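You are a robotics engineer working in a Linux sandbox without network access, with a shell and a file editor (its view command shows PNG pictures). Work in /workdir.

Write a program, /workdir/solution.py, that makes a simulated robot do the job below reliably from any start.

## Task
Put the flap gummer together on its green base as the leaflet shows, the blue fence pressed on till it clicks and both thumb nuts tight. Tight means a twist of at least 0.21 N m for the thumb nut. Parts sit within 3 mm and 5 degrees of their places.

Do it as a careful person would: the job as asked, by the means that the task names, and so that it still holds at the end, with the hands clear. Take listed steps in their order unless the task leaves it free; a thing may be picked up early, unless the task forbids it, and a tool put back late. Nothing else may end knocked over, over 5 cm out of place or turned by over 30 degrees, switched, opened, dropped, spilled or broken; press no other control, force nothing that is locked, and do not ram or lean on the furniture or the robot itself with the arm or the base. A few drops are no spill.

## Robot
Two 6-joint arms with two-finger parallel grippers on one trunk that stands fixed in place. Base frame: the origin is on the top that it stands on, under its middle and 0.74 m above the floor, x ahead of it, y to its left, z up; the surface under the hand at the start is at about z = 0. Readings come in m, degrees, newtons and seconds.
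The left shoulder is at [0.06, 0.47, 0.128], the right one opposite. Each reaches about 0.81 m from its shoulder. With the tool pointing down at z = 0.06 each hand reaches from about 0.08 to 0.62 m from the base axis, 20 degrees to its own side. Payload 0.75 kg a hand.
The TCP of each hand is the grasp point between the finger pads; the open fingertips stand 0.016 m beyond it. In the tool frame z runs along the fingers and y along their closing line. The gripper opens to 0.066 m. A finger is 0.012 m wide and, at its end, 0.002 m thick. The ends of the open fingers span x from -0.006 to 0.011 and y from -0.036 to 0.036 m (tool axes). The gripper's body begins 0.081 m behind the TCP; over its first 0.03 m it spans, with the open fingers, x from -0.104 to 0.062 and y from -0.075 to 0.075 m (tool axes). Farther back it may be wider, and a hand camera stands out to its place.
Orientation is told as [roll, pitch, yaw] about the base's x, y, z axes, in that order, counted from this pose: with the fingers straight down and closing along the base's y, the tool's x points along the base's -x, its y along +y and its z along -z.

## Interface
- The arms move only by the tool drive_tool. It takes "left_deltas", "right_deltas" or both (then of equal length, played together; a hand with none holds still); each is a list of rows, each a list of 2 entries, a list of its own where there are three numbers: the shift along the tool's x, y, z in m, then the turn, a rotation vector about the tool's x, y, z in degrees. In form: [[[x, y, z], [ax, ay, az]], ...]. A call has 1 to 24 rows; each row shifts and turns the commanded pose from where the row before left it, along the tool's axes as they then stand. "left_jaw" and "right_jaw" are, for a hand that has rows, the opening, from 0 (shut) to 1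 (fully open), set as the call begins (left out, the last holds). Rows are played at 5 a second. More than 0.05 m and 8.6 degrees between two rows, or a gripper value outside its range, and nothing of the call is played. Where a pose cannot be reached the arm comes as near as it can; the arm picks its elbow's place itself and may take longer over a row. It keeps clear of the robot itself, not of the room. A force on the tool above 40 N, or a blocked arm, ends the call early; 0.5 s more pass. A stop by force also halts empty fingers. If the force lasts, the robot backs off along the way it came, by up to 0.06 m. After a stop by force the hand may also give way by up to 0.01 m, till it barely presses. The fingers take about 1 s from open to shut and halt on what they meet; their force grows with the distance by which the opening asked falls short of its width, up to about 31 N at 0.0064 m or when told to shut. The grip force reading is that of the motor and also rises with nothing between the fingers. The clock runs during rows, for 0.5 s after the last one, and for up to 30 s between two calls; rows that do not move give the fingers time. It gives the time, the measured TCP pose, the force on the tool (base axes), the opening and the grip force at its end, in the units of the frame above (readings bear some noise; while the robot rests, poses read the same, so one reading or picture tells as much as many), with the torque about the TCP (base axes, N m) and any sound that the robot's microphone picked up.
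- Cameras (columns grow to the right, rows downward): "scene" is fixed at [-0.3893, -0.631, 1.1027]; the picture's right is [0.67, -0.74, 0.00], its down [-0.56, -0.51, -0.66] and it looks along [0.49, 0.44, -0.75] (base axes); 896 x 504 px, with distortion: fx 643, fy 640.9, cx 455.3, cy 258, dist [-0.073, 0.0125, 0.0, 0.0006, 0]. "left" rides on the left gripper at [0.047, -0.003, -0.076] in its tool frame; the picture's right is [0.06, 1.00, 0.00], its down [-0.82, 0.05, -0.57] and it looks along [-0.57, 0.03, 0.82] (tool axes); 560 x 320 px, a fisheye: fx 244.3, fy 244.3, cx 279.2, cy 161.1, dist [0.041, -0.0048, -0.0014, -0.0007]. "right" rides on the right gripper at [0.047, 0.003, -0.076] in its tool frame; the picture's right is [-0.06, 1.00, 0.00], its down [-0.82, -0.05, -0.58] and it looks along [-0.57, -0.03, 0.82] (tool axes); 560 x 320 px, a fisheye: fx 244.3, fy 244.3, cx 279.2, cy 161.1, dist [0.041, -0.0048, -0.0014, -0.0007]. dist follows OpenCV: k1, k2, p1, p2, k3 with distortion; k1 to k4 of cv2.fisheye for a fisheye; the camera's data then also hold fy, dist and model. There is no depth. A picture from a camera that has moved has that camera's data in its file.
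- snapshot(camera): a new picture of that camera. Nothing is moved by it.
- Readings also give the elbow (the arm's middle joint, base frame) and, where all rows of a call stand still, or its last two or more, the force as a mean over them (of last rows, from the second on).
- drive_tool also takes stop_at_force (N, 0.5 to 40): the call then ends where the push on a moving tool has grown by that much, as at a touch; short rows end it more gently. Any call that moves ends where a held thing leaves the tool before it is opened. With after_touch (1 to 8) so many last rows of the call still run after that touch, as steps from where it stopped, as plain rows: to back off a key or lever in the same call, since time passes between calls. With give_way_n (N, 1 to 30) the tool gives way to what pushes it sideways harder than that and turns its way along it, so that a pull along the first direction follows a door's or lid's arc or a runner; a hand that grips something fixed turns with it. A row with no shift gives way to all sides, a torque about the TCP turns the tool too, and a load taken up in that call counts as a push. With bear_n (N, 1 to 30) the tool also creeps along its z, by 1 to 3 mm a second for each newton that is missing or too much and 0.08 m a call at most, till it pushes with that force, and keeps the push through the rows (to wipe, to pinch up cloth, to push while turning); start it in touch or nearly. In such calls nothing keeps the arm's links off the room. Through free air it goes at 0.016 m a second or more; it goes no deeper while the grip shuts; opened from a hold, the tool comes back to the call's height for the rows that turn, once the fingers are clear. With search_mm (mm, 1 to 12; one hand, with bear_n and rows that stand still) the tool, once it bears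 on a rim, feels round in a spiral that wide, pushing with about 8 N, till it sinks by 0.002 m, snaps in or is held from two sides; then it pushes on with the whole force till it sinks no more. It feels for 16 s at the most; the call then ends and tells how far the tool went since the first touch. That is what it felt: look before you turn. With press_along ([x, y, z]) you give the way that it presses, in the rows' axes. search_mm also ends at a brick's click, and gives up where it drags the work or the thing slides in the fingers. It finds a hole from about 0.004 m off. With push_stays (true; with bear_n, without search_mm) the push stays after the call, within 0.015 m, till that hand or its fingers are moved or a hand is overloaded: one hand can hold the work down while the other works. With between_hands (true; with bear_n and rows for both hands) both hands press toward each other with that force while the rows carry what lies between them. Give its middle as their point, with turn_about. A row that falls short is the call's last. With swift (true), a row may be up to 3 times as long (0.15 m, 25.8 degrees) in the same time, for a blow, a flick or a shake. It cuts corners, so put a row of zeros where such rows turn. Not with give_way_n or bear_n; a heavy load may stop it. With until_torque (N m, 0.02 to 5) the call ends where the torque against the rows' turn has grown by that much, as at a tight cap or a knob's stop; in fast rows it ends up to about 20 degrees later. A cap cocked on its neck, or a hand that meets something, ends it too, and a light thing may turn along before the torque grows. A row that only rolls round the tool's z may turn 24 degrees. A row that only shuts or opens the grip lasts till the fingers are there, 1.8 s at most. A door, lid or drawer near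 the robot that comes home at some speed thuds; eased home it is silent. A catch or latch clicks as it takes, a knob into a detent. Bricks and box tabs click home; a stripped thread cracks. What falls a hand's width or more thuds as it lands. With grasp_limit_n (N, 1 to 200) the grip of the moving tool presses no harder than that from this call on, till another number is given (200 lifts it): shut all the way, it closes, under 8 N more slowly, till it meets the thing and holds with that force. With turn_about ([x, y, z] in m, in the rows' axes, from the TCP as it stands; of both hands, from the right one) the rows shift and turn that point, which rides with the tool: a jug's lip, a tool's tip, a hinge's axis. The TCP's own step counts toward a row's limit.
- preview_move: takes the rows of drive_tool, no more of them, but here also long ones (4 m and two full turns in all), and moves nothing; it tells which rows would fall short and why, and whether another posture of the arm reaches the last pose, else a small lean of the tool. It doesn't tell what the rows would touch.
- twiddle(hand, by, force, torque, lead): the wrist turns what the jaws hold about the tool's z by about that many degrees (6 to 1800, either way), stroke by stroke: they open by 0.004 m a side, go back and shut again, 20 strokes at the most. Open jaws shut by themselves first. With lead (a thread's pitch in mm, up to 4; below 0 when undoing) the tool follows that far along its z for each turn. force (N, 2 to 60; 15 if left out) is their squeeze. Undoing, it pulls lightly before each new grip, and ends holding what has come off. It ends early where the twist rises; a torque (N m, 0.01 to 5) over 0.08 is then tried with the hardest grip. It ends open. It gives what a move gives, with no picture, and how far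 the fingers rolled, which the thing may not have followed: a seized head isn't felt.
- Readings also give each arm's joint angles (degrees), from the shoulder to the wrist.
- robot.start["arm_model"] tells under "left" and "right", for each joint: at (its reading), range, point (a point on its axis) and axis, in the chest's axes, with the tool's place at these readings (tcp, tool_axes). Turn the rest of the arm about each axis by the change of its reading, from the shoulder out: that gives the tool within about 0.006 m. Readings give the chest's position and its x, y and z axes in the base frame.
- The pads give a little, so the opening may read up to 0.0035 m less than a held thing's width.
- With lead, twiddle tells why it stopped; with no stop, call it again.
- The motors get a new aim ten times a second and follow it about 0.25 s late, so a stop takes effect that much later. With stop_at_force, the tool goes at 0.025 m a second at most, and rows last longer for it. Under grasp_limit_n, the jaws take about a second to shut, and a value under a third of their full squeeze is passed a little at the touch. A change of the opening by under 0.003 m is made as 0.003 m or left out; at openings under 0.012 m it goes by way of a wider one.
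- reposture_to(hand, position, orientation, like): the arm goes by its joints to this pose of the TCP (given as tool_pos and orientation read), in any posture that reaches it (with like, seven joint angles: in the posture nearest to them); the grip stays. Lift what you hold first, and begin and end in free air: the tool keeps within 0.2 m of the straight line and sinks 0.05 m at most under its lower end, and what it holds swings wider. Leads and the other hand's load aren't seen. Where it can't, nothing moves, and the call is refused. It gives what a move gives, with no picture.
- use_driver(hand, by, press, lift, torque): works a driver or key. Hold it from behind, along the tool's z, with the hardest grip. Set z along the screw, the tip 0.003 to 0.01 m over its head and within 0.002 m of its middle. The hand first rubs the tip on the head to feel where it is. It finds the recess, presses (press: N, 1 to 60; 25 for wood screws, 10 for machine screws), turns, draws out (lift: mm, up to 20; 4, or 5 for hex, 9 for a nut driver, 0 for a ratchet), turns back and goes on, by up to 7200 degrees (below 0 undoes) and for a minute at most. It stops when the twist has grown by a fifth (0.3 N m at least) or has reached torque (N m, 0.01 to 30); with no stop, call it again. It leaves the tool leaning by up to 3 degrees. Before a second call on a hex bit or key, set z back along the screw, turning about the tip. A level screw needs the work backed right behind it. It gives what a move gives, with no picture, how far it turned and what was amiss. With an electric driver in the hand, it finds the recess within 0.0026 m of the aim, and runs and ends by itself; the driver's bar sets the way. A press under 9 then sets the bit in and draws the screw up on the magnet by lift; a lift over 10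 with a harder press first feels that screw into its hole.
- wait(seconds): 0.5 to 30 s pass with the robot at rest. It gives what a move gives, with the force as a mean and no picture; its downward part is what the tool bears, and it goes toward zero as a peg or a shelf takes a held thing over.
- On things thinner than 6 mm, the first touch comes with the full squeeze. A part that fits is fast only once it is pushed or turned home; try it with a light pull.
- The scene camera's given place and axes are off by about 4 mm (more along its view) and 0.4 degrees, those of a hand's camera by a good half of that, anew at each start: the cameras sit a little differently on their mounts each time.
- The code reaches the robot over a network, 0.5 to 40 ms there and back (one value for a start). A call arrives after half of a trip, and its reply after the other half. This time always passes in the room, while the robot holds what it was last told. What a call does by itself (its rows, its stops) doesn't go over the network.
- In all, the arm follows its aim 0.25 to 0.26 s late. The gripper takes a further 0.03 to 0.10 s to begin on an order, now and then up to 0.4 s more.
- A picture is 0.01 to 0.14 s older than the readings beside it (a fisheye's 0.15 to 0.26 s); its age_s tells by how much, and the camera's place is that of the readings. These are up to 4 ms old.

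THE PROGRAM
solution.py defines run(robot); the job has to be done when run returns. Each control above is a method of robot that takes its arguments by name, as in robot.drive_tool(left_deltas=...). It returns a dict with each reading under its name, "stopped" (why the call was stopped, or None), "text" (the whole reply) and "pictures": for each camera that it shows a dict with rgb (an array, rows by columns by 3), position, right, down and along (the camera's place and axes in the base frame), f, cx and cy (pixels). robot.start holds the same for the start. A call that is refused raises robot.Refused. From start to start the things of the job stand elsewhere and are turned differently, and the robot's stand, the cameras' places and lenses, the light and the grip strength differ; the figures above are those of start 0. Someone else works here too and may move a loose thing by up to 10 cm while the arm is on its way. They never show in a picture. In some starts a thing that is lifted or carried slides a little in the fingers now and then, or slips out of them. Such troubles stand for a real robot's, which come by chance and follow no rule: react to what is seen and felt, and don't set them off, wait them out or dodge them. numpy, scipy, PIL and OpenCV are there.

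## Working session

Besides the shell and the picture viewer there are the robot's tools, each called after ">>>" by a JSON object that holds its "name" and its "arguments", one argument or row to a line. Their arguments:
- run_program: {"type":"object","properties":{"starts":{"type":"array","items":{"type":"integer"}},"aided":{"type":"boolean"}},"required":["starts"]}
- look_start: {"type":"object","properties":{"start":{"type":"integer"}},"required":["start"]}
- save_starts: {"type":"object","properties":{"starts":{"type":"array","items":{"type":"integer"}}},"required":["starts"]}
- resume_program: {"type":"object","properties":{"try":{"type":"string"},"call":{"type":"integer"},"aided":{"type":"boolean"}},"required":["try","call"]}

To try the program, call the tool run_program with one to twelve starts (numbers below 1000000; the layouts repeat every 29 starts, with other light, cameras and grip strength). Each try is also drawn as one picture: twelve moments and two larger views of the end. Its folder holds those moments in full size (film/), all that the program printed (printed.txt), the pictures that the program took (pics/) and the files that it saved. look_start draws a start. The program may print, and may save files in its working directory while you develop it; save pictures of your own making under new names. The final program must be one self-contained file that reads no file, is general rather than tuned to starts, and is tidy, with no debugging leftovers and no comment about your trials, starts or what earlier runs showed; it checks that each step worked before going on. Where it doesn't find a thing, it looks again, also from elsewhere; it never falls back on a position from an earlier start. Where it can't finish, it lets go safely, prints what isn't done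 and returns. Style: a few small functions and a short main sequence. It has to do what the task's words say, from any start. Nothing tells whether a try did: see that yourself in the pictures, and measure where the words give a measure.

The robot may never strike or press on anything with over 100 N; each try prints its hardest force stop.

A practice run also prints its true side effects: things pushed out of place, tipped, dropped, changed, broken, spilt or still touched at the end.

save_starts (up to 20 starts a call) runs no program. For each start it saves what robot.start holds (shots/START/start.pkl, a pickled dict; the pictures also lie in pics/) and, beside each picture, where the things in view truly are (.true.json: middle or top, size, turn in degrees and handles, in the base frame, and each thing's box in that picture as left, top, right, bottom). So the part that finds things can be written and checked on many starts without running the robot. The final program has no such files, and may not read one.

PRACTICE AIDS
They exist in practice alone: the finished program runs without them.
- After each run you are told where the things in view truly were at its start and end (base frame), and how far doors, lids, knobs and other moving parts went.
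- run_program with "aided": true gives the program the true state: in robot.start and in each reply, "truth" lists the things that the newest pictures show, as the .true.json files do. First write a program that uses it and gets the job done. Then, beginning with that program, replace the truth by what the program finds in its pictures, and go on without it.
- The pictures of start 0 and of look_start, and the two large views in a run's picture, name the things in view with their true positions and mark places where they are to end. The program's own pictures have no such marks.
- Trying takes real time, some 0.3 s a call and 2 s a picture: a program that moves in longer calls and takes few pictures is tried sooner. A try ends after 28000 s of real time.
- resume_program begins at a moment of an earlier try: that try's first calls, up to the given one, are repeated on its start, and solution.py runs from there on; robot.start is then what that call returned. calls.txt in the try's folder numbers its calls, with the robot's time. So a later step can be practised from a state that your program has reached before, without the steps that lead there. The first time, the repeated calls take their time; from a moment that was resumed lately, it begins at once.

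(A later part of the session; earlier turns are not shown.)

View /workdir/v/a.png

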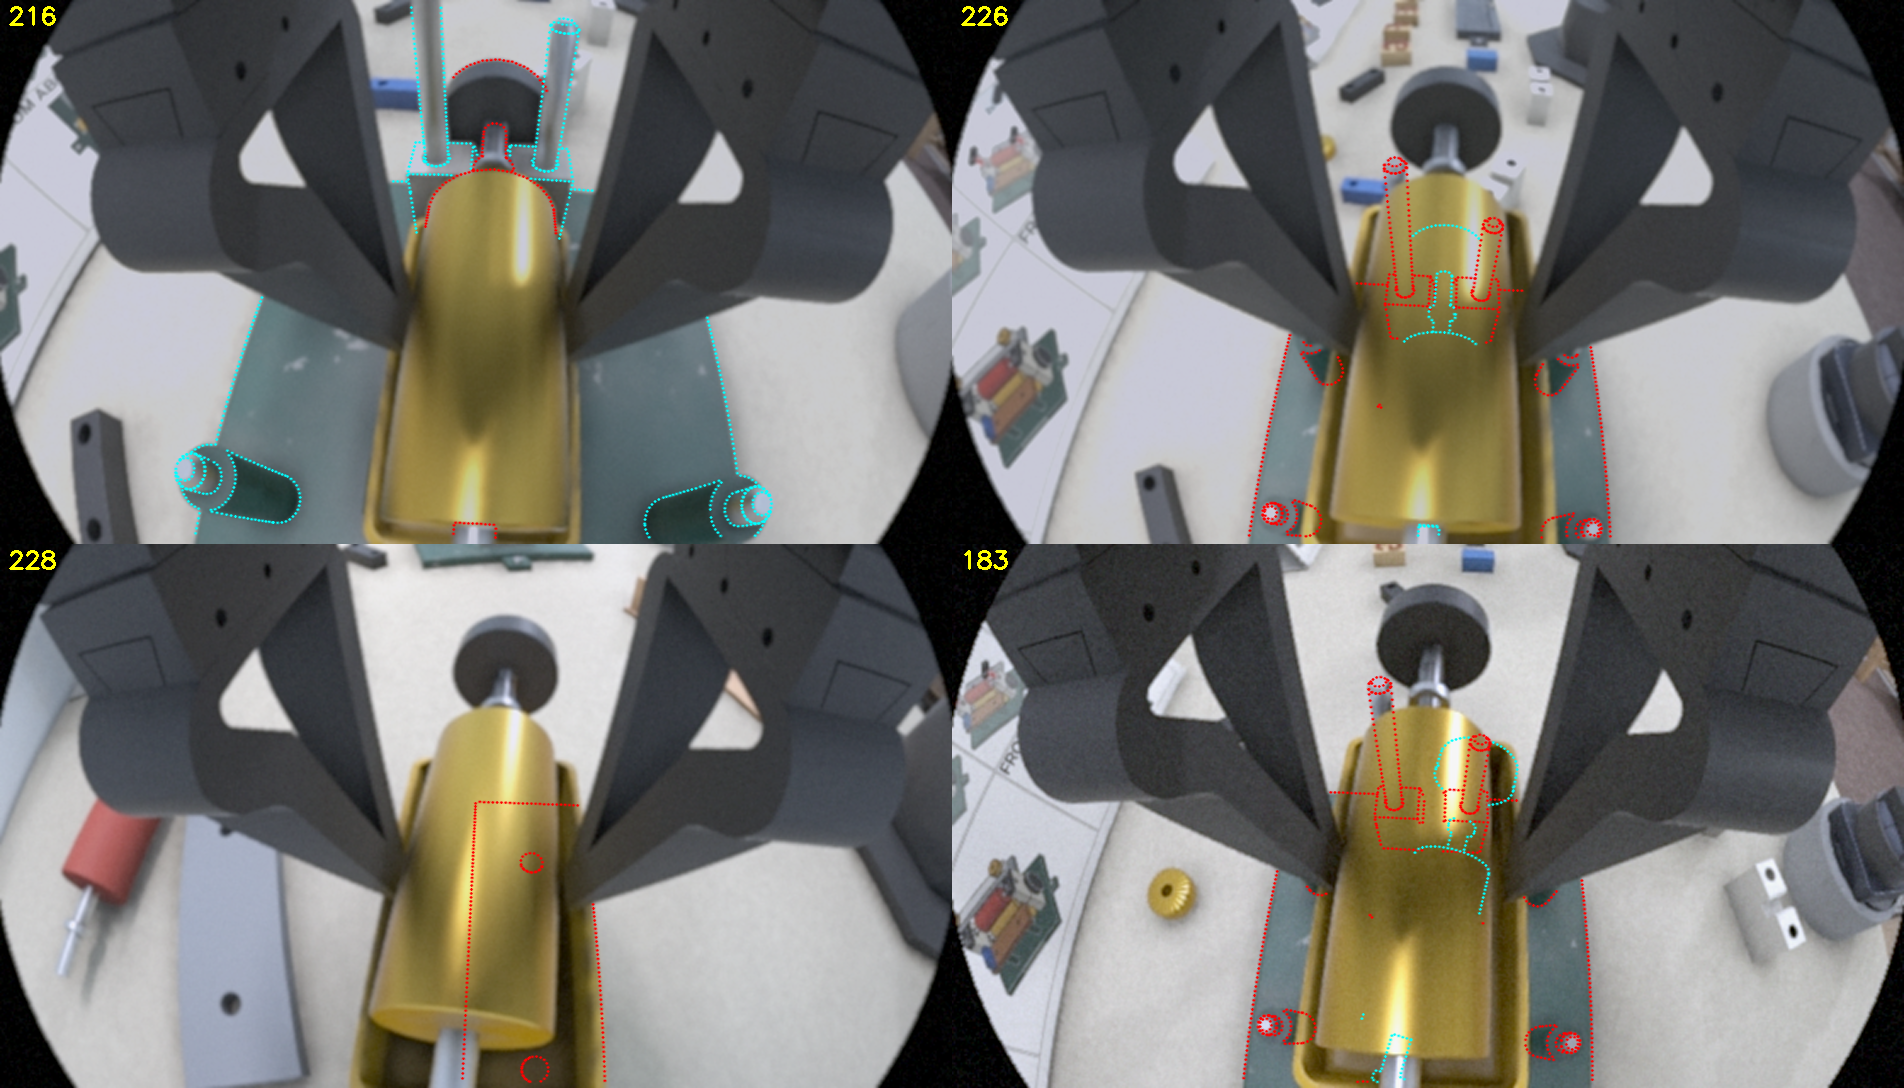

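```bash
cd /workdir && for s in 22 6 1; do echo "== $s"; awk '/MOVE thumb nut.*seat/{p=1} p' runs/017_start$s/printed.txt | grep -v '^$' | grep -v -E 'trim|follow|!!|File|\^|Trace' | sed -E "s/'size': [^]]*\], //g; s/'name': 'thumb nut', //g; s/'centre': //g; s/'foot_top_z': //g; s/'stopped in row.*//" | cut -c1-260 | head -52; done
```

```text
== 22
 692 MOVE thumb nut left score -0.0 seat grip [0.0 0.0 19.5 | 0.0 0.0 0.0] from [244.4 -5.6 4.1 | 0.0 0.0 -86.1] to [328.0 219.1 111.0 | 0.0 0.0 90.2]
 700    grasp miss [1.0 0.4 1.1 | -0.0 -0.2 -0.0]
 701    width 30.0 [-0.2 0.0 -0.6 | 0.0 -0.5 0.0]
 703    held 0.86 166 [-2.0 0.1 1.8 | -0.0 -1.6 0.0]
 705    held 0.75 143 [-1.9 0.1 1.8 | -0.1 -1.7 0.0]
 705    base 0.67 320 [0.7 -0.4 -0.7 | 0.1 -0.1 0.1]
 705   over entry [1.2 0.6 23.4 | 0.2 0.1 -0.3]
 707    held 0.82 154 [-1.5 0.1 1.5 | -0.0 -2.1 0.0]
 707    base 0.76 310 [0.0 0.1 0.1 | 0.0 -0.0 -0.0]
 707   over entry [0.6 1.2 4.6 | 0.2 -0.3 -0.1]
 710   dipped [0.6 -0.1 -3.7 | 0.7 -1.3 -0.1] F [-0.5, 1.3, 0.3] 
 711    lowered -2 [0.9 0.9 -2.5 | 0.2 -0.0 0.2] F [3.7, -3.5, -0.6] 
 712    lowered -5 [0.9 -0.1 -4.8 | -0.0 0.1 -0.2] F [0.8, 1.8, 2.5] 
 713    lowered -7 [0.8 -0.2 -4.8 | -0.1 0.1 -0.1] F [1.0, 0.7, 10.0] 
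 715 [{[0.066, 0.078, 0.008], 'yaw': 138.0, 'tilt': 0, [0.0, 0.015]}, {[0.331, 0.222, 0.126], 'yaw': 116.0, 'tilt': 0, [0.118, 0.133]}]
 716 F [0.3, -1.4, 0.1] {'fingers rolled': 1190.0, 'strokes': 7} [-0.02, -0.08, 0.05] [{[0.066, 0.078, 0.008], 'yaw': 138.0, 'tilt': 0, [0.0, 0.015]}, {[0.331, 0.222, 0.122], 'yaw': -1.0, 'tilt': 0, [0.114, 0.129]}]
 716   turned [2.5 2.8 3.1 | 2.7 -1.0 73.4]
 718 F [-2.3, 0.6, 1.8] {'stopped': 'the grip shut on nothing', 'fingers rolled': 180.0, 'strokes': 2} [0.05, -0.07, 0.08] [{[0.066, 0.078, 0.008], 'yaw': 138.0, 'tilt': 0, [0.0, 0.015]}, {[0.331, 0.222, 0.121], 'yaw': 176.0, 'tilt': 0, [0.114, 0.129]}]
 718   turned [0.3 -7.1 -3.2 | -3.0 0.5 -110.8]
 723    base 0.71 474 [-0.2 -0.1 -0.1 | 0.1 0.2 0.3]
 723   check base 0.71 part 0.79 0.89 140 [0.1 0.1 4.7 | -1.7 -3.3 -1.2]
 723 MOVE thumb nut left score -11.4 relay grip [-5.6 0.0 19.6 | 0.0 -34.0 0.0] from [61.9 76.6 0.0 | 0.0 0.0 0.1] to [456.1 206.1 0.0 | -0.0 -0.0 -111.4]
 732    grasp miss [-0.4 0.4 0.4 | 0.1 0.2 -0.5]
 733    width 29.3 [-1.0 0.0 -0.7 | 0.0 0.2 0.0]
 735    held 0.36 40 [-1.5 0.1 -0.3 | -0.0 3.4 0.0]
 735    held WIDE 0.60 62 [-6.8 0.3 7.9 | 0.0 3.7 -0.1]
 737    held 0.46 51 [-6.8 0.2 7.8 | -0.1 3.2 -0.0]
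 737    held WIDE 0.62 72 [-6.6 0.4 8.4 | -0.1 -0.3 -0.0]
 739    lowered -1 [-0.5 0.1 -1.1 | 0.1 0.2 0.0] F [-1.0, 1.3, 4.3] 
 740    lowered -4 [-0.0 0.4 -1.1 | 0.3 -0.4 -0.1] F [-2.5, 0.7, 5.5] 
 743 MOVE thumb nut left score -0.0 seat grip [0.0 0.0 19.5 | 0.0 0.0 0.0] from [456.5 205.9 0.4 | -0.0 -0.0 -111.6] to [328.5 75.1 111.0 | 0.0 0.0 90.2]
 754    grasp miss [0.7 -1.0 1.3 | 0.0 -0.0 -0.2]
 755    width 29.3 [0.5 0.0 -0.5 | 0.0 -0.1 0.0]
 757    held 0.80 151 [-0.7 0.0 1.5 | -0.0 -1.7 -0.0]
 760    held 0.71 137 [-0.1 0.2 0.7 | -0.1 -1.6 -0.0]
 760    base 0.58 435 [1.1 -0.1 -1.1 | -0.1 -0.2 0.0]
 760   over entry [-0.4 2.4 25.5 | 0.6 -0.1 0.2]
 762    held 0.68 139 [-0.2 0.1 0.9 | -0.1 -2.0 0.0]
 762    base 0.55 395 [-0.4 0.2 -0.0 | -0.1 -0.0 -0.0]
 762   over entry [0.7 -1.3 3.8 | 0.1 -0.7 -0.1]
 765   dipped [-0.3 -0.2 -2.5 | 0.8 -1.0 -0.1] F [-1.9, 1.4, 0.8] 
 766    lowered -1 [0.0 0.2 -4.1 | 0.2 -0.3 -0.1] F [5.8, -7.7, -2.1] 
 767    lowered -4 [-0.0 0.1 -4.1 | 0.1 0.0 0.2] F [5.2, -7.1, -0.9] 
 768    lowered -6 [0.1 0.1 -4.2 | -0.0 0.1 0.2] F [-0.4, 0.7, 8.1] 
 770 [{[0.331, 0.078, 0.126], 'yaw': 14.0, 'tilt': 0, [0.118, 0.133]}, {[0.331, 0.222, 0.121], 'yaw': 176.0, 'tilt': 0, [0.114, 0.129]}]
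 771 F [-2.1, 2.5, -0.9] {'fingers rolled': 462.0, 'strokes': 8} [-0.05, 0.02, 0.09] [{[0.331, 0.078, 0.124], 'yaw': -124.0, 'tilt': 0, [0.117, 0.132]}, {[0.331, 0.222, 0.121], 'yaw': 176.0, 'tilt': 0, [0.114, 0.129]}]
 771   turned [1.3 1.3 9.3 | 2.0 -1.6 62.3]
 773 F [2.7, -5.7, 0.8] {'fingers rolled': 720.0, 'strokes': 5} [0.03, 0.0, 0.05] [{[0.331, 0.078, 0.122], 'yaw': -127.0, 'tilt': 0, [0.114, 0.129]}, {[0.331, 0.222, 0.121], 'yaw': 176.0, 'tilt': 0, [0.114, 0.129]}]
 773   turned [1.3 4.0 7.2 | 1.5 -1.6 64.7]
 775 F [0.1, 0.8, 1.9] {'fingers rolled': 155.0, 'strokes': 4} [-0.04, 0.01, 0.02] [{[0.331, 0.078, 0.121], 'yaw': 80.0, 'tilt': 0, [0.114, 0.129]}, {[0.331, 0.222, 0.121], 'yaw': 176.0, 'tilt': 0, [0.114, 0.129]}]
 775   turned [-1.9 0.0 -3.9 | 0.7 -1.9 65.9]
 780    base 0.75 486 [0.6 0.2 -0.3 | -0.1 -0.2 -0.2]
== 6
 553 MOVE thumb nut left score -0.0 seat grip [0.0 0.0 19.5 | 0.0 0.0 180.0] from [454.1 126.8 1.7 | 0.0 0.0 84.4] to [333.7 124.3 111.0 | 0.0 0.0 89.9]
 560    grasp miss [-0.8 -0.4 0.2 | -0.1 -0.6 0.6]
 561    width 29.2 [-1.6 0.0 -1.7 | 0.0 -0.9 0.0]
 563    held 0.91 172 [-2.9 0.0 0.4 | -0.0 -2.7 -0.0]
 565    held 0.87 167 [-2.7 -0.1 0.1 | 0.0 -2.7 0.0]
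 565    base 0.73 537 [-0.0 -0.1 0.4 | 0.1 0.0 -0.1]
 565   over entry [-0.2 -0.5 23.2 | -0.1 -0.1 -0.0]
 567    held 0.80 155 [-2.9 -0.1 0.3 | 0.0 -2.9 0.0]
 567    base 0.69 472 [0.0 -1.6 -0.3 | -0.8 0.1 0.1]
 567   over entry [-1.1 0.3 6.3 | -0.0 -0.6 -0.2]
 569   dipped [1.1 0.3 1.7 | 0.4 -1.7 0.3] F [-3.0, 3.2, 4.4] 
 570    lowered -1 [0.2 0.3 -1.5 | 0.3 -0.3 0.1] F [4.9, -6.2, 0.0] 
 571    lowered -4 [0.1 0.3 -3.2 | 0.2 -0.1 -0.1] F [3.6, -4.6, -0.7] 
 572    lowered -6 [0.1 0.5 -4.1 | 0.1 -0.0 0.1] F [2.7, -4.0, 5.5] 
 573    lowered -8 [0.1 0.4 -4.1 | -0.2 0.3 0.1] F [0.8, -2.1, 11.7] 
 575 [{[0.068, -0.186, 0.008], 'yaw': 93.0, 'tilt': 0, [0.0, 0.015]}, {[0.331, 0.122, 0.126], 'yaw': -166.0, 'tilt': 0, [0.118, 0.133]}]
 576 F [1.3, -2.3, 1.0] {'fingers rolled': 506.0, 'strokes': 6} [0.06, 0.01, 0.03] [{[0.068, -0.186, 0.008], 'yaw': 93.0, 'tilt': 0, [0.0, 0.015]}, {[0.331, 0.122, 0.124], 'yaw': 54.0, 'tilt': 0, [0.117, 0.132]}]
 576   turned [1.0 3.7 4.2 | 6.9 -0.9 -108.2]
 578 F [-0.3, 0.9, -0.8] {'fingers rolled': 490.0, 'strokes': 6} [-0.05, -0.09, 0.06] [{[0.068, -0.186, 0.008], 'yaw': 93.0, 'tilt': 0, [0.0, 0.015]}, {[0.331, 0.122, 0.122], 'yaw': -73.0, 'tilt': 0, [0.115, 0.13]}]
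 578   turned [4.0 5.0 3.6 | 8.1 -0.7 -116.6]
 580 F [0.2, -0.7, 0.2] {'fingers rolled': 186.0, 'strokes': 4} [0.01, 0.0, 0.04] [{[0.068, -0.186, 0.008], 'yaw': 93.0, 'tilt': 0, [0.0, 0.015]}, {[0.331, 0.122, 0.122], 'yaw': 98.0, 'tilt': 0, [0.114, 0.129]}]
 580   turned [2.5 5.2 7.4 | 8.7 -1.6 -115.6]
 582 F [-1.0, 2.0, -1.1] {'fingers rolled': 346.0, 'strokes': 6} [-0.07, -0.11, 0.07] [{[0.068, -0.186, 0.008], 'yaw': 93.0, 'tilt': 0, [0.0, 0.015]}, {[0.331, 0.122, 0.121], 'yaw': 120.0, 'tilt': 0, [0.113, 0.128]}]
 582   turned [5.2 5.0 0.3 | 9.5 -1.2 -114.8]
 584 F [-0.1, -0.4, 0.8] {'stopped': 'the grip shut on nothing', 'fingers rolled': 128.0, 'strokes': 2} [0.0, 0.06, -0.04] [{[0.068, -0.186, 0.008], 'yaw': 93.0, 'tilt': 0, [0.0, 0.015]}, {[0.331, 0.122, 0.12], 'yaw': 25.0, 'tilt': 0, [0.113, 0.128]}]
 584   turned [-8.9 -15.7 -1.1 | 9.0 -0.7 -137.7]
the left arm does not reach
    carry(bench, next_move(bench, seat))
    insert(bench, move)
    release(arm, seat.hover)
    arm.glide(raised(arm.tool, 0.02), pace=5 * MM, learn=False)
    raise Trouble(f'the {self.side} arm does not reach')
<run_path>.Trouble: the left arm does not reach
During handling of the above exception, another exception occurred:
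    _run(SPY)
    fill(bench, seat)
    recover(bench)
    arm.glide(raised(arm.tool, LIFT))
    raise Trouble(f'the {self.side} arm does not reach')
<run_path>.Trouble: the left arm does not reach
cpu 94 calls 586
== 1
 528 MOVE thumb nut left score -0.3 seat grip [0.0 0.0 19.5 | 0.0 0.0 0.0] from [220.1 -57.3 2.1 | 0.0 0.0 132.3] to [286.1 170.8 111.0 | 0.0 0.0 89.9]
 538    grasp miss [-0.6 0.1 0.2 | -0.4 -0.1 -0.1]
 539    width 29.9 [-0.4 0.0 -0.7 | 0.0 0.1 0.0]
 541    held 0.78 153 [-2.0 0.1 1.7 | -0.0 -1.2 0.0]
 544    held 0.71 139 [-1.6 0.1 1.4 | -0.1 -1.4 0.0]
 544    base 0.81 371 [0.7 -0.5 -0.1 | 0.1 0.1 0.2]
 544   over entry [1.6 1.0 25.4 | 0.2 0.1 -0.3]
 546    held 0.72 140 [-1.3 0.1 1.1 | -0.1 -1.7 0.0]
 546    base 0.90 378 [-0.3 -0.0 -0.1 | -0.0 0.1 -0.2]
 546   over entry [0.0 -0.5 6.0 | 0.2 -0.4 0.4]
 547   dipped [0.1 0.1 -3.4 | 1.2 -1.6 0.4] F [-1.5, 2.7, 0.6] 
 548    lowered -2 [-0.2 0.9 -2.0 | 0.2 -0.0 0.1] F [3.2, -4.2, 0.1] 
 549    lowered -4 [0.0 0.5 -4.6 | 0.1 0.1 -0.0] F [-2.6, -0.2, 3.4] 
 550    lowered -7 [0.1 0.4 -4.6 | 0.1 0.1 -0.0] F [-2.3, 1.4, 9.9] 
 552 [{[0.281, 0.172, 0.126], 'yaw': 26.0, 'tilt': 0, [0.118, 0.133]}, {[0.112, -0.1, 0.008], 'yaw': 113.0, 'tilt': 0, [0.0, 0.015]}]
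 553 F [0.0, -1.3, 0.5] {'fingers rolled': 713.0, 'strokes': 6} [0.05, 0.07, 0.08] [{[0.281, 0.172, 0.123], 'yaw': -11.0, 'tilt': 0, [0.116, 0.131]}, {[0.112, -0.1, 0.008], 'yaw': 113.0, 'tilt': 0, [0.0, 0.015]}]
 553   turned [-3.0 -1.1 5.9 | -2.9 -0.2 -173.3]
 555 F [1.4, -0.1, -0.2] {'fingers rolled': 1020.0, 'strokes': 7} [0.09, -0.01, 0.06] [{[0.281, 0.172, 0.12], 'yaw': 56.0, 'tilt': 0, [0.112, 0.127]}, {[0.112, -0.1, 0.008], 'yaw': 113.0, 'tilt': 0, [0.0, 0.015]}]
 555   turned [-0.4 1.7 -4.9 | 1.1 -1.5 70.4]
 560    base 0.85 714 [0.8 -0.2 0.2 | 0.1 0.2 -0.0]
 560   check base 0.85 part 0.86 0.84 143 [-0.7 0.1 4.1 | 0.7 3.4 -1.3]
 560 MOVE thumb nut right score -4.7 relay grip [-2.2 0.0 20.2 | 0.0 -13.0 0.0] from [119.3 -99.6 1.0 | 0.0 0.0 -0.0] to [222.6 -53.3 0.0 | 0.0 0.0 50.7]
 569    grasp miss [-0.1 0.7 -1.1 | 0.7 -0.1 0.5]
 570    width 29.9 [-0.5 0.0 -1.0 | 0.0 -0.3 0.0]
 572    held 0.81 124 [-2.6 -0.1 1.1 | 0.0 0.5 0.0]
the right arm stopped: stopped in row 15 (right hand): the held thing left the tool; the commanded pose is now the measured one
 578 MOVE thumb nut left score -0.2 seat grip [0.0 0.0 19.5 | 0.0 0.0 180.0] from [223.2 -51.5 7.0 | 0.0 0.0 0.1] to [286.0 27.0 111.0 | 0.0 0.0 89.9]
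 587    grasp miss [0.2 -0.3 -1.1 | -0.4 -0.6 -0.2]
 588    width 29.3 [0.4 0.0 -1.9 | 0.0 -0.5 0.0]
 590    held 0.89 175 [-0.8 -0.0 0.4 | 0.0 -2.9 0.0]
 592    held 0.89 177 [-0.5 -0.1 0.1 | 0.0 -3.0 0.0]
 592    base 0.86 260 [-0.7 -0.1 -0.8 | 0.1 0.3 -0.0]
 592   over entry [3.1 1.4 25.3 | -0.5 0.1 -0.6]
 594    held 0.88 166 [-0.2 -0.1 -0.0 | 0.1 -3.4 0.0]
 594    base 0.81 223 [0.5 -0.4 0.5 | 0.1 0.1 -0.1]
 594   over entry [1.4 1.6 2.1 | 0.1 -0.0 -0.5]
 596   dipped [-0.6 -0.7 1.6 | -0.4 0.2 -0.2] F [-3.2, 7.8, 3.4] 
 597    lowered -1 [-0.6 -0.7 5.7 | -0.5 0.5 -0.1] F [0.3, -0.3, 10.2] 
 599 [{[0.281, 0.172, 0.12], 'yaw': 56.0, 'tilt': 0, [0.112, 0.127]}, {[0.282, 0.026, 0.135], 'yaw': 73.0, 'tilt': 3, [0.127, 0.144]}]
 600       bear 6 {'search_mm': 3} F [-1.4, 1.3, -2.7] {'stopped': 
 600 searched [3.5 0.6 -5.7 | -0.2 0.3 0.3]
 602 F [1.7, -2.5, -1.5] {'fingers rolled': 123.0, 'strokes': 5} [-0.02, -0.04, -0.04] [{[0.281, 0.172, 0.12], 'yaw': 56.0, 'tilt': 0, [0.112, 0.127]}, {[0.281, 0.028, 0.125], 'yaw': -47.0, 'tilt': 0, [0.118, 0.133]}]
 602   turned [4.8 2.4 -10.7 | 10.0 0.1 -149.3]
the left arm does not reach
    carry(bench, next_move(bench, seat))
    insert(bench, move)
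    release(arm, seat.hover)
    arm.glide(raised(arm.tool, 0.02), pace=5 * MM, learn=False)
    raise Trouble(f'the {self.side} arm does not reach')
<run_path>.Trouble: the left arm does not reach
During handling of the above exception, another exception occurred:
    _run(SPY)
```

```bash
cd /workdir && ls && wc -l src/* *.py && cat build.sh && cat src/a_geometry.py src/b_parts.py
```

```text
alltruth.pkl
build.sh
cal0.pkl
cal0.py
cal1.py
cal8.pkl
det.pkl
dev.py
diag.py
found.pkl
geo0.pkl
geo0.py
lag.py
lib0.py
mont.py
o1.txt
o2.txt
pics
reg.py
resume.py
runs
shots
show.py
simplan.py
solution.py
spy.py
src
src_old1
src_old2
src_old3
start0
t.py
tl.py
v
x0.py
x1.py
x2.py
x3.py
x4.py
x5.py
xnut.py
   172 src/a_geometry.py
   136 src/b_parts.py
   298 src/c_vision.py
   264 src/d_arm.py
    61 src/e_room.py
   242 src/f_bench.py
   150 src/g_plan.py
   250 src/h_handling.py
    95 cal0.py
    90 cal1.py
    65 dev.py
    27 diag.py
    37 geo0.py
    22 lag.py
    45 lib0.py
    13 mont.py
     8 reg.py
     8 resume.py
    36 show.py
    41 simplan.py
  1670 solution.py
    89 spy.py
    16 t.py
     8 tl.py
    27 x0.py
    12 x1.py
    39 x2.py
    45 x3.py
    29 x4.py
    20 x5.py
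     8 xnut.py
  4023 total
#!/bin/sh
cd /workdir
if [ "$1" = final ]; then cat src/*.py | grep -v '# dev$' > solution.py; else cat src/*.py spy.py "$@" > solution.py; fi
python -c "import ast;ast.parse(open('/workdir/solution.py').read())"
from functools import cached_property

import cv2
import numpy as np
from scipy.optimize import least_squares
from scipy.sparse.csgraph import dijkstra
from scipy.spatial.transform import Rotation

MM = 1e-3
DEG = np.pi / 180
UP = np.array([0.0, 0.0, 1.0])
DOWN = np.diag([-1.0, 1.0, -1.0, 1.0])
inv = np.linalg.inv
norm = np.linalg.norm


class Trouble(Exception):
    """Something did not go as it should."""


# ---------------------------------------------------------------- poses

def pose(shift=(0, 0, 0), turn=(0, 0, 0)):
    """A 4 x 4 pose from a shift and a rotation vector."""
    T = np.eye(4)
    T[:3, :3] = cv2.Rodrigues(np.array(turn, float))[0]
    T[:3, 3] = shift
    return T


def flat(x=0.0, y=0.0, z=0.0, yaw=0.0):
    return pose((x, y, z), (0, 0, yaw))


def tilted(roll=0.0, lean=0.0):
    return pose(turn=(roll * DEG, lean * DEG, 0))


def raised(T, height):
    return flat(z=height) @ T


def step(d):
    return pose(d[:3], d[3:])


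def vector(T):
    """Shift and rotation vector of a pose, as six numbers."""
    return np.concatenate([T[..., :3, 3], Rotation.from_matrix(T[..., :3, :3]).as_rotvec()], -1)


def apply(T, points):
    return points @ T[:3, :3].T + T[:3, 3]


def unit(v):
    return v / np.maximum(norm(v, axis=-1, keepdims=True), 1e-12)


def heading(T):
    return np.arctan2(T[1, 0], T[0, 0])


def wrap(angle):
    return (angle + np.pi) % (2 * np.pi) - np.pi


# ---------------------------------------------------------------- shapes

def box(x0, x1, y0, y1, z0, z1, colour):
    ring = np.array([[x0, y0], [x1, y0], [x1, y1], [x0, y1]], float)
    return np.c_[ring, [z0] * 4], np.c_[ring, [z1] * 4], colour


def slab(length, width, z0, z1, colour):
    return box(-length / 2, length / 2, -width / 2, width / 2, z0, z1, colour)


def rod(x, y, z0, z1, r, colour, r1=None):
    """An upright cylinder or cone."""
    a = np.linspace(0, 2 * np.pi, 24 if r > 6 else 16, endpoint=False)
    ring = np.c_[np.cos(a), np.sin(a)] * (1 + 3.3 / len(a) ** 2)
    return np.c_[ring * r + [x, y], a * 0 + z0], np.c_[ring * (r1 or r) + [x, y], a * 0 + z1], colour


def drum(x0, x1, r, colour):
    """A cylinder that lies along x."""
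    low, high, _ = rod(0, 0, x0, x1, r, colour)
    return low[:, [2, 0, 1]], high[:, [2, 0, 1]], colour


def holes(x, z, r):
    """The dark mouths of two holes, at x and -x."""
    return [rod(at, 0, z - 0.05, z + 0.05, r, 'hole') for at in {x, -x}]


class Shape:
    """Convex solids, each given in mm by two rings of corners and a colour. Unless faceted, only its outline shows."""

    def __init__(self, *solids, faceted=True):
        self.faceted = faceted
        normals, offsets, ends, sides, self.first, owner = [], [], [], [], [], []
        for index, (low, high, _) in enumerate(solids):
            low, high = np.array(low) * MM, np.array(high) * MM
            n, k = len(low), len(owner)
            i = np.arange(n)
            j = np.roll(i, -1)
            caps = [np.cross(r - r[0], r[j] - r[0]).sum(0) for r in (low, high)]
            facing = unit(np.vstack([np.cross(high[j] - low, high - low[j]), caps]))
            middles = np.vstack([(low + high + low[j] + high[j]) / 4, low.mean(0), high.mean(0)])
            facing *= np.sign(((middles - middles[-2:].mean(0)) * facing).sum(1))[:, None]
            normals.append(facing)
            offsets.append((middles * facing).sum(1))
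            ends.append(np.stack([np.vstack([low, high, low]), np.vstack([low[j], high[j], high])], 1))
            sides.append(k + np.c_[np.r_[i, i, i], np.r_[i * 0 + n, i * 0 + n + 1, np.roll(i, 1)]])
            self.first.append(k)
            owner += [index] * (n + 2)
        self.normals, self.offsets = np.vstack(normals), np.concatenate(offsets)
        self.ends, self.sides, self.owner = np.vstack(ends), np.vstack(sides), np.array(owner)
        self.colours = [solid[2] for solid in solids]
        self.crease = self.normals[self.sides].prod(1).sum(1) < 0.8
        self.low, self.high = self.ends.min((0, 1)), self.ends.max((0, 1))
        corners = [np.vstack(solid[:2]) * MM for solid in solids if solid[2] != 'hole']
        self.boxes = np.array([[c.min(0), c.max(0)] for c in corners])

    def cast(self, eye, rays):
        """Distance along each ray to the shape (inf for a miss), and the face that it meets."""
        depth, face = np.full(len(rays), np.inf), np.zeros(len(rays), int)
        rays = np.where(abs(rays) < 1e-9, 1e-9, rays)
        bounds = (np.array([self.low, self.high]) - eye)[:, None] / rays
        near = np.flatnonzero(bounds.min(0).max(1) < bounds.max(0).min(1))
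        slope = (rays[near] @ self.normals.T).astype(np.float32) + np.float32(1e-12)
        t = (self.offsets - self.normals @ eye).astype(np.float32) / slope
        entering = np.where(slope < 0, t, -np.inf)
        enter = np.maximum.reduceat(entering, self.first, axis=1)
        leave = np.minimum.reduceat(np.where(slope > 0, t, np.inf), self.first, axis=1)
        enter[(enter > leave) | (enter < 0)] = np.inf
        depth[near] = enter.min(1)
        face[near] = np.where(self.owner == enter.argmin(1)[:, None], entering, -np.inf).argmax(1)
        return depth, face

    def outline(self, eye):
        """Numbers of the edges that can show from this eye: creases and silhouettes."""
        front = (self.normals @ eye > self.offsets)[self.sides]
        return np.flatnonzero((self.crease & front.any(1)) | (front[:, 0] != front[:, 1]))

    @cached_property
    def dots(self):
        """Points that fill the shape's boxes."""
        grids = [np.meshgrid(*(np.linspace(a, b, int((b - a) / 0.02) + 2) for a, b in zip(*ends))) for ends in self.boxes]
        return np.vstack([np.stack(grid, -1).reshape(-1, 3) for grid in grids])


class Thing:
    """A shape at a place, to be given a berth of pad."""

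    def __init__(self, shape, T, pad=0.0):
        self.shape, self.pose, self.pad = shape, T, pad


def clearance(balls, radii, things, most=0.04):
    """The least gap between each set of balls and some things."""
    points, radii = balls.reshape(-1, 3).astype(np.float32), np.broadcast_to(radii, balls.shape[:-1]).ravel()
    gap = np.full(len(points), most)
    for thing in things:
        shape, local = thing.shape, apply(inv(thing.pose).astype(np.float32), points)
        x, y, z = np.maximum(np.float32(shape.low) - local, local - np.float32(shape.high)).T
        near = np.flatnonzero(np.maximum(np.maximum(x, y), z) < radii + thing.pad + gap)
        out = np.maximum(shape.boxes[:, 0] - local[near, None], local[near, None] - shape.boxes[:, 1])
        distance = (norm(np.maximum(out, 0), axis=-1) + np.minimum(out.max(-1), 0)).min(1)
        gap[near] = np.minimum(gap[near], distance - radii[near] - thing.pad)
    return gap.reshape(balls.shape[:-1]).min(-1)


# ---------------------------------------------------------------- the kit

# Red, green and blue against the table; how far an edge can be relied on; how much hue and brightness vary.
COLOURS = {
    'table': (1.0, 1.0, 1.0, 1.0, 0.02, 0.5), 'hole': (0.22, 0.21, 0.21, 0.9, 0.1, 1.0),
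    'green': (0.34, 0.46, 0.48, 1.0, 0.045, 0.6), 'white': (1.12, 1.15, 1.24, 0.8, 0.022, 0.35),
    'black': (0.32, 0.34, 0.39, 1.0, 0.05, 0.7), 'blue': (0.4, 0.58, 1.0, 1.0, 0.12, 0.9),
    'brass': (0.95, 0.77, 0.33, 1.0, 0.11, 0.9), 'red': (0.88, 0.37, 0.36, 1.0, 0.08, 0.7),
    'brown': (0.75, 0.55, 0.41, 1.0, 0.04, 0.5), 'grey': (0.7, 0.76, 0.89, 0.9, 0.028, 0.45),
    'alloy': (1.13, 1.19, 1.35, 0.5, 0.028, 0.45), 'steel': (0.9, 0.93, 1.0, 0.2, 0.1, 1.0),
    'wood': (1.0, 0.82, 0.68, 0.9, 0.04, 0.5), 'finger': (0.24, 0.24, 0.27, 0.99, 0.1, 1.0),
}
SHADED_TABLE = (0.82, 0.82, 0.82, 1.0)
BOTH = (1, -1)
LEANS = (0, *(s * lean for lean in (6, 13, 20, 27, 34, 41, 48, 54) for s in BOTH))


def finger_shape(width):
    solids = []
    for s in BOTH:
        y = s * (width / 2 / MM + np.array([0, 0.8, 4.2, 26.9, 6.1, 24.2]))
        solids.append(([(8.3, y[0], 16), (8.3, y[1], 16), (-1.6, y[1], 16), (-1.6, y[0], 16)],
                       [(20.7, y[2], -45), (20.7, y[3], -45), (-19, y[3], -45), (-19, y[2], -45)], 'finger'))
        low, high, _ = drum(y[4], y[5], 9.75, 'finger')
        solids.append((*(ring[:, [1, 0, 2]] + [18.2, 0, -51.2] for ring in (low, high)), 'finger'))
        solids.append(box(-21, 22, y[2] + s, y[5], -80, -45, 'finger'))
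    return Shape(*solids, faceted=False)


def pin(x, y, z0, z1):
    return rod(x, y, z0, z1 - 2, 4, 'steel'), rod(x, y, z1 - 2, z1, 4, 'steel', 2.5)


def base_shape():
    solids = [slab(174.7, 198.4, 0, 12, 'green')]
    for s in BOTH:
        solids += [box(-12, 12, s * 98, s * 122, 0, 8, 'green'), box(-11.5, 11.5, s * 51.3, s * 54.3, 12, 16.5, 'green'),
                   *pin(19, s * 72, 12, 129), *pin(-19, s * 72, 12, 100)]
        for t in BOTH:
            solids += [rod(t * 60, s * 40, 12, 52, 7.8, 'green'), *pin(t * 60, s * 40, 52, 61),
                       box(t * 27.5, t * 30.5, s * 22, s * 40, 12, 16.5, 'green')]
    return Shape(*solids)


def pan_shape():
    corners = [(s * x, t * y) for s, t in ((1, 1), (-1, 1), (-1, -1), (1, -1))
               for x, y in ((50, 21.5), (48.7, 24.7), (45.5, 26))[::s * t]]
    return Shape((np.c_[corners, [0] * 12], np.c_[corners, [22] * 12], 'brass'), faceted=False)


def block_shape():
    cheeks = [box(s * 4.3, s * 28, -9, 9, 27.5, 36.5, 'white') for s in BOTH]
    for _, top, _ in cheeks:
        top[[0, 3], 0] *= 1.55
    return Shape(slab(56, 18, 0, 27.5, 'white'), *cheeks, *holes(19, 36.5, 4.6))


def roller_shape(colour, radius, *more):
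    axles = [drum(s * a, s * b, r, 'steel') for s in BOTH for a, b, r in ((40, 83, 4), (58.4, 61.6, 6.6))]
    return Shape(drum(-40, 40, radius, colour), *axles, *more, faceted=False)


def grip_pose(x, depth, across, roll, lean, yaw, off_axis=3):
    """The tool's pose on a part, with the fingertips reaching down to a height; in mm and degrees."""
    height = depth + 6 * np.cos(lean * DEG) + 5 * abs(np.sin(lean * DEG)) + 31 * abs(np.sin(roll * DEG))
    return (flat(x * MM, 0, height * MM, across * DEG) @ tilted(roll) @ tilted(lean=lean) @ flat(yaw=yaw * DEG)
            @ DOWN @ pose((-off_axis * MM, 0, -10 * MM)))


class Kind:
    """A kind of part, in mm. Its frame has x along it and lies in its underside; a roller's lies on its axis.

    face: length, width and height of what shows from above. holes: their distance from the middle.
    depth: how low the fingertips go. along: where they may, the best place first.
    ends: place, depth and width of grips along its length. symmetry: in how many turns it looks the same.
    """

    def __init__(self, name, count, shape, face, depth=0, along=(0,), ends=(), holes=None, symmetry=2):
        self.name, self.count, self.shape, self.holes, self.symmetry = name, count, shape, holes, symmetry
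        self.face, self.colour, self.rise = np.array(face) * MM, shape.colours[0], max(-shape.boxes[0, 0, 2], 0)
        self.rolls, width = self.rise > 0, 2 * shape.boxes[0, 1, 1] / MM
        rolls = (0, -13, 13, -26, 26, -39, 39) if self.rolls else (0,)
        self.turns = np.array([tilted(roll) @ flat(yaw=2 * np.pi * k / symmetry) for roll in rolls for k in range(symmetry)])
        self.turn_merit = -(np.repeat(rolls, symmetry) / 20) ** 2
        places = [(x, depth, 0, 0, width) for x in along] + [(x, low, 90, 0, span) for x, low, span in ends]
        places += [(x, 0.5, 0, roll, width) for x in along for roll in (-7.5, -4, 4, 7.5) if face[0] > 120]
        x, depth, across, roll, width, lean, yaw = np.array([(*at, lean, yaw) for at in places for lean in LEANS for yaw in (0, 180)]).T
        self.grips = np.array([grip_pose(*row, 3 * (symmetry < 3)) for row in zip(x, depth, across, roll, lean, yaw)])
        self.widths = width * MM
        self.merit = -np.where(across, 2 + abs(x) / 5, (abs(x - along[0]) / 15) ** 1.5) - (lean / 13) ** 2 - abs(roll)
        self.seating = np.flatnonzero((across == 0) & (roll == 0) & (abs(x) < 35) & (abs(lean) <= (30 if symmetry < 3 else 0)))


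WIDE = (0, -15, 15, -30, 30, -45, 45, -58, 58)
BASE = Kind('base', 1, base_shape(), (175, 198, 12))
REST = Kind('roller rest', 1, Shape(slab(164, 120, 0, 6, 'wood'), *(box(s * 67, s * 77, -60, 60, 6, 34, 'wood') for s in BOTH)),
            (164, 120, 6))
PAN = Kind('paste pan', 1, pan_shape(), (100, 52, 14), 13, (0, -12, 12, -24, 24, -36, 36), [(49, 7, 2), (-49, 7, 2)])
BLOCK = Kind('bearing block', 4, block_shape(), (56, 18, 36.5), 25, (16, 11), [(0, 17, 56)], 19)
GUMMER = Kind('gumming roller', 1, roller_shape('brass', 18, drum(87, 100, 21, 'black')), (80, 36, 22), -6,
              (5, -8, 18, -20, 30), symmetry=1)
RUBBER = Kind('rubber roller', 1, roller_shape('red', 18), (80, 36, 22), -7, WIDE[:5])
FEED = Kind('feed board', 1, Shape(slab(140, 48, 0, 10, 'brown'), *holes(40, 10, 4.5), *(rod(58, s * 13, 10, 20, 3, 'steel') for s in BOTH)),
            (140, 48, 10), 2, WIDE, holes=40, symmetry=1)
DELIVERY = Kind('delivery board', 1, Shape(slab(140, 48, 0, 10, 'grey'), *holes(40, 10, 4.5)), (140, 48, 10), 2, WIDE, holes=40)
FENCE = Kind('paper fence', 1, Shape(slab(44, 14, 0, 16, 'blue'), *holes(13, 16, 3.4)), (44, 14, 16), 4, (0,), [(0, 4, 44)], 13)
CAP = Kind('bearing cap', 2, Shape(slab(56, 18, 0, 16, 'black'), *holes(19, 16, 4.6)), (56, 18, 16), 3.5, (14, 7), [(0, 3.5, 56)], 19)
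BAR = Kind('tie bar', 1, Shape(slab(176, 24, 0, 10, 'alloy'), *holes(72, 10, 4.5)), (176, 24, 10), 2, WIDE, holes=72)
NUT = Kind('thumb nut', 2, Shape(rod(0, 0, 2, 13, 15, 'brass'), rod(0, 0, 0, 2, 13.5, 'brass', 15), rod(0, 0, 13, 15, 15, 'brass', 13.5),
                                 *holes(0, 15, 4.1), faceted=False), (27, 27, 15), 3.5, holes=0, symmetry=12)
KINDS = (GUMMER, RUBBER, PAN, FEED, DELIVERY, BAR, BLOCK, CAP, FENCE, NUT, REST)


class Seat:
    """A part's place on the base; how far above it the part first meets its guides, and where it stops by itself."""

    def __init__(self, kind, x, y, z, yaw, entry, stop=0):
        self.kind, self.pose, self.entry, self.stop = kind, flat(x * MM, y * MM, z * MM, yaw * DEG), entry * MM, stop * MM
        self.hover = max(self.entry + 0.025, (0.145 if kind.rolls else 0.09) - z * MM)


LEAFLET = (
    Seat(PAN, 0, 0, 12, 90, 5),
    *(Seat(BLOCK, 0, s * 72, 12, 0, 117) for s in BOTH),
    Seat(GUMMER, 0, 0, 43.5, -90, 12),
    Seat(FEED, -60, 0, 52, 90, 9),
    Seat(DELIVERY, 60, 0, 52, 90, 9),
    Seat(FENCE, -60, 58, 62, 0, 10, 3),
    *(Seat(BLOCK, 0, s * 72, 48.5, 0, 80.5) for s in BOTH),
    Seat(RUBBER, 0, 0, 80, 90, 12),
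    *(Seat(CAP, 0, s * 72, 85, 0, 44) for s in BOTH),
    Seat(BAR, 19, 0, 101, 90, 28),
    *(Seat(NUT, 19, s * 72, 111, 0, 18, 14) for s in BOTH),
)
```

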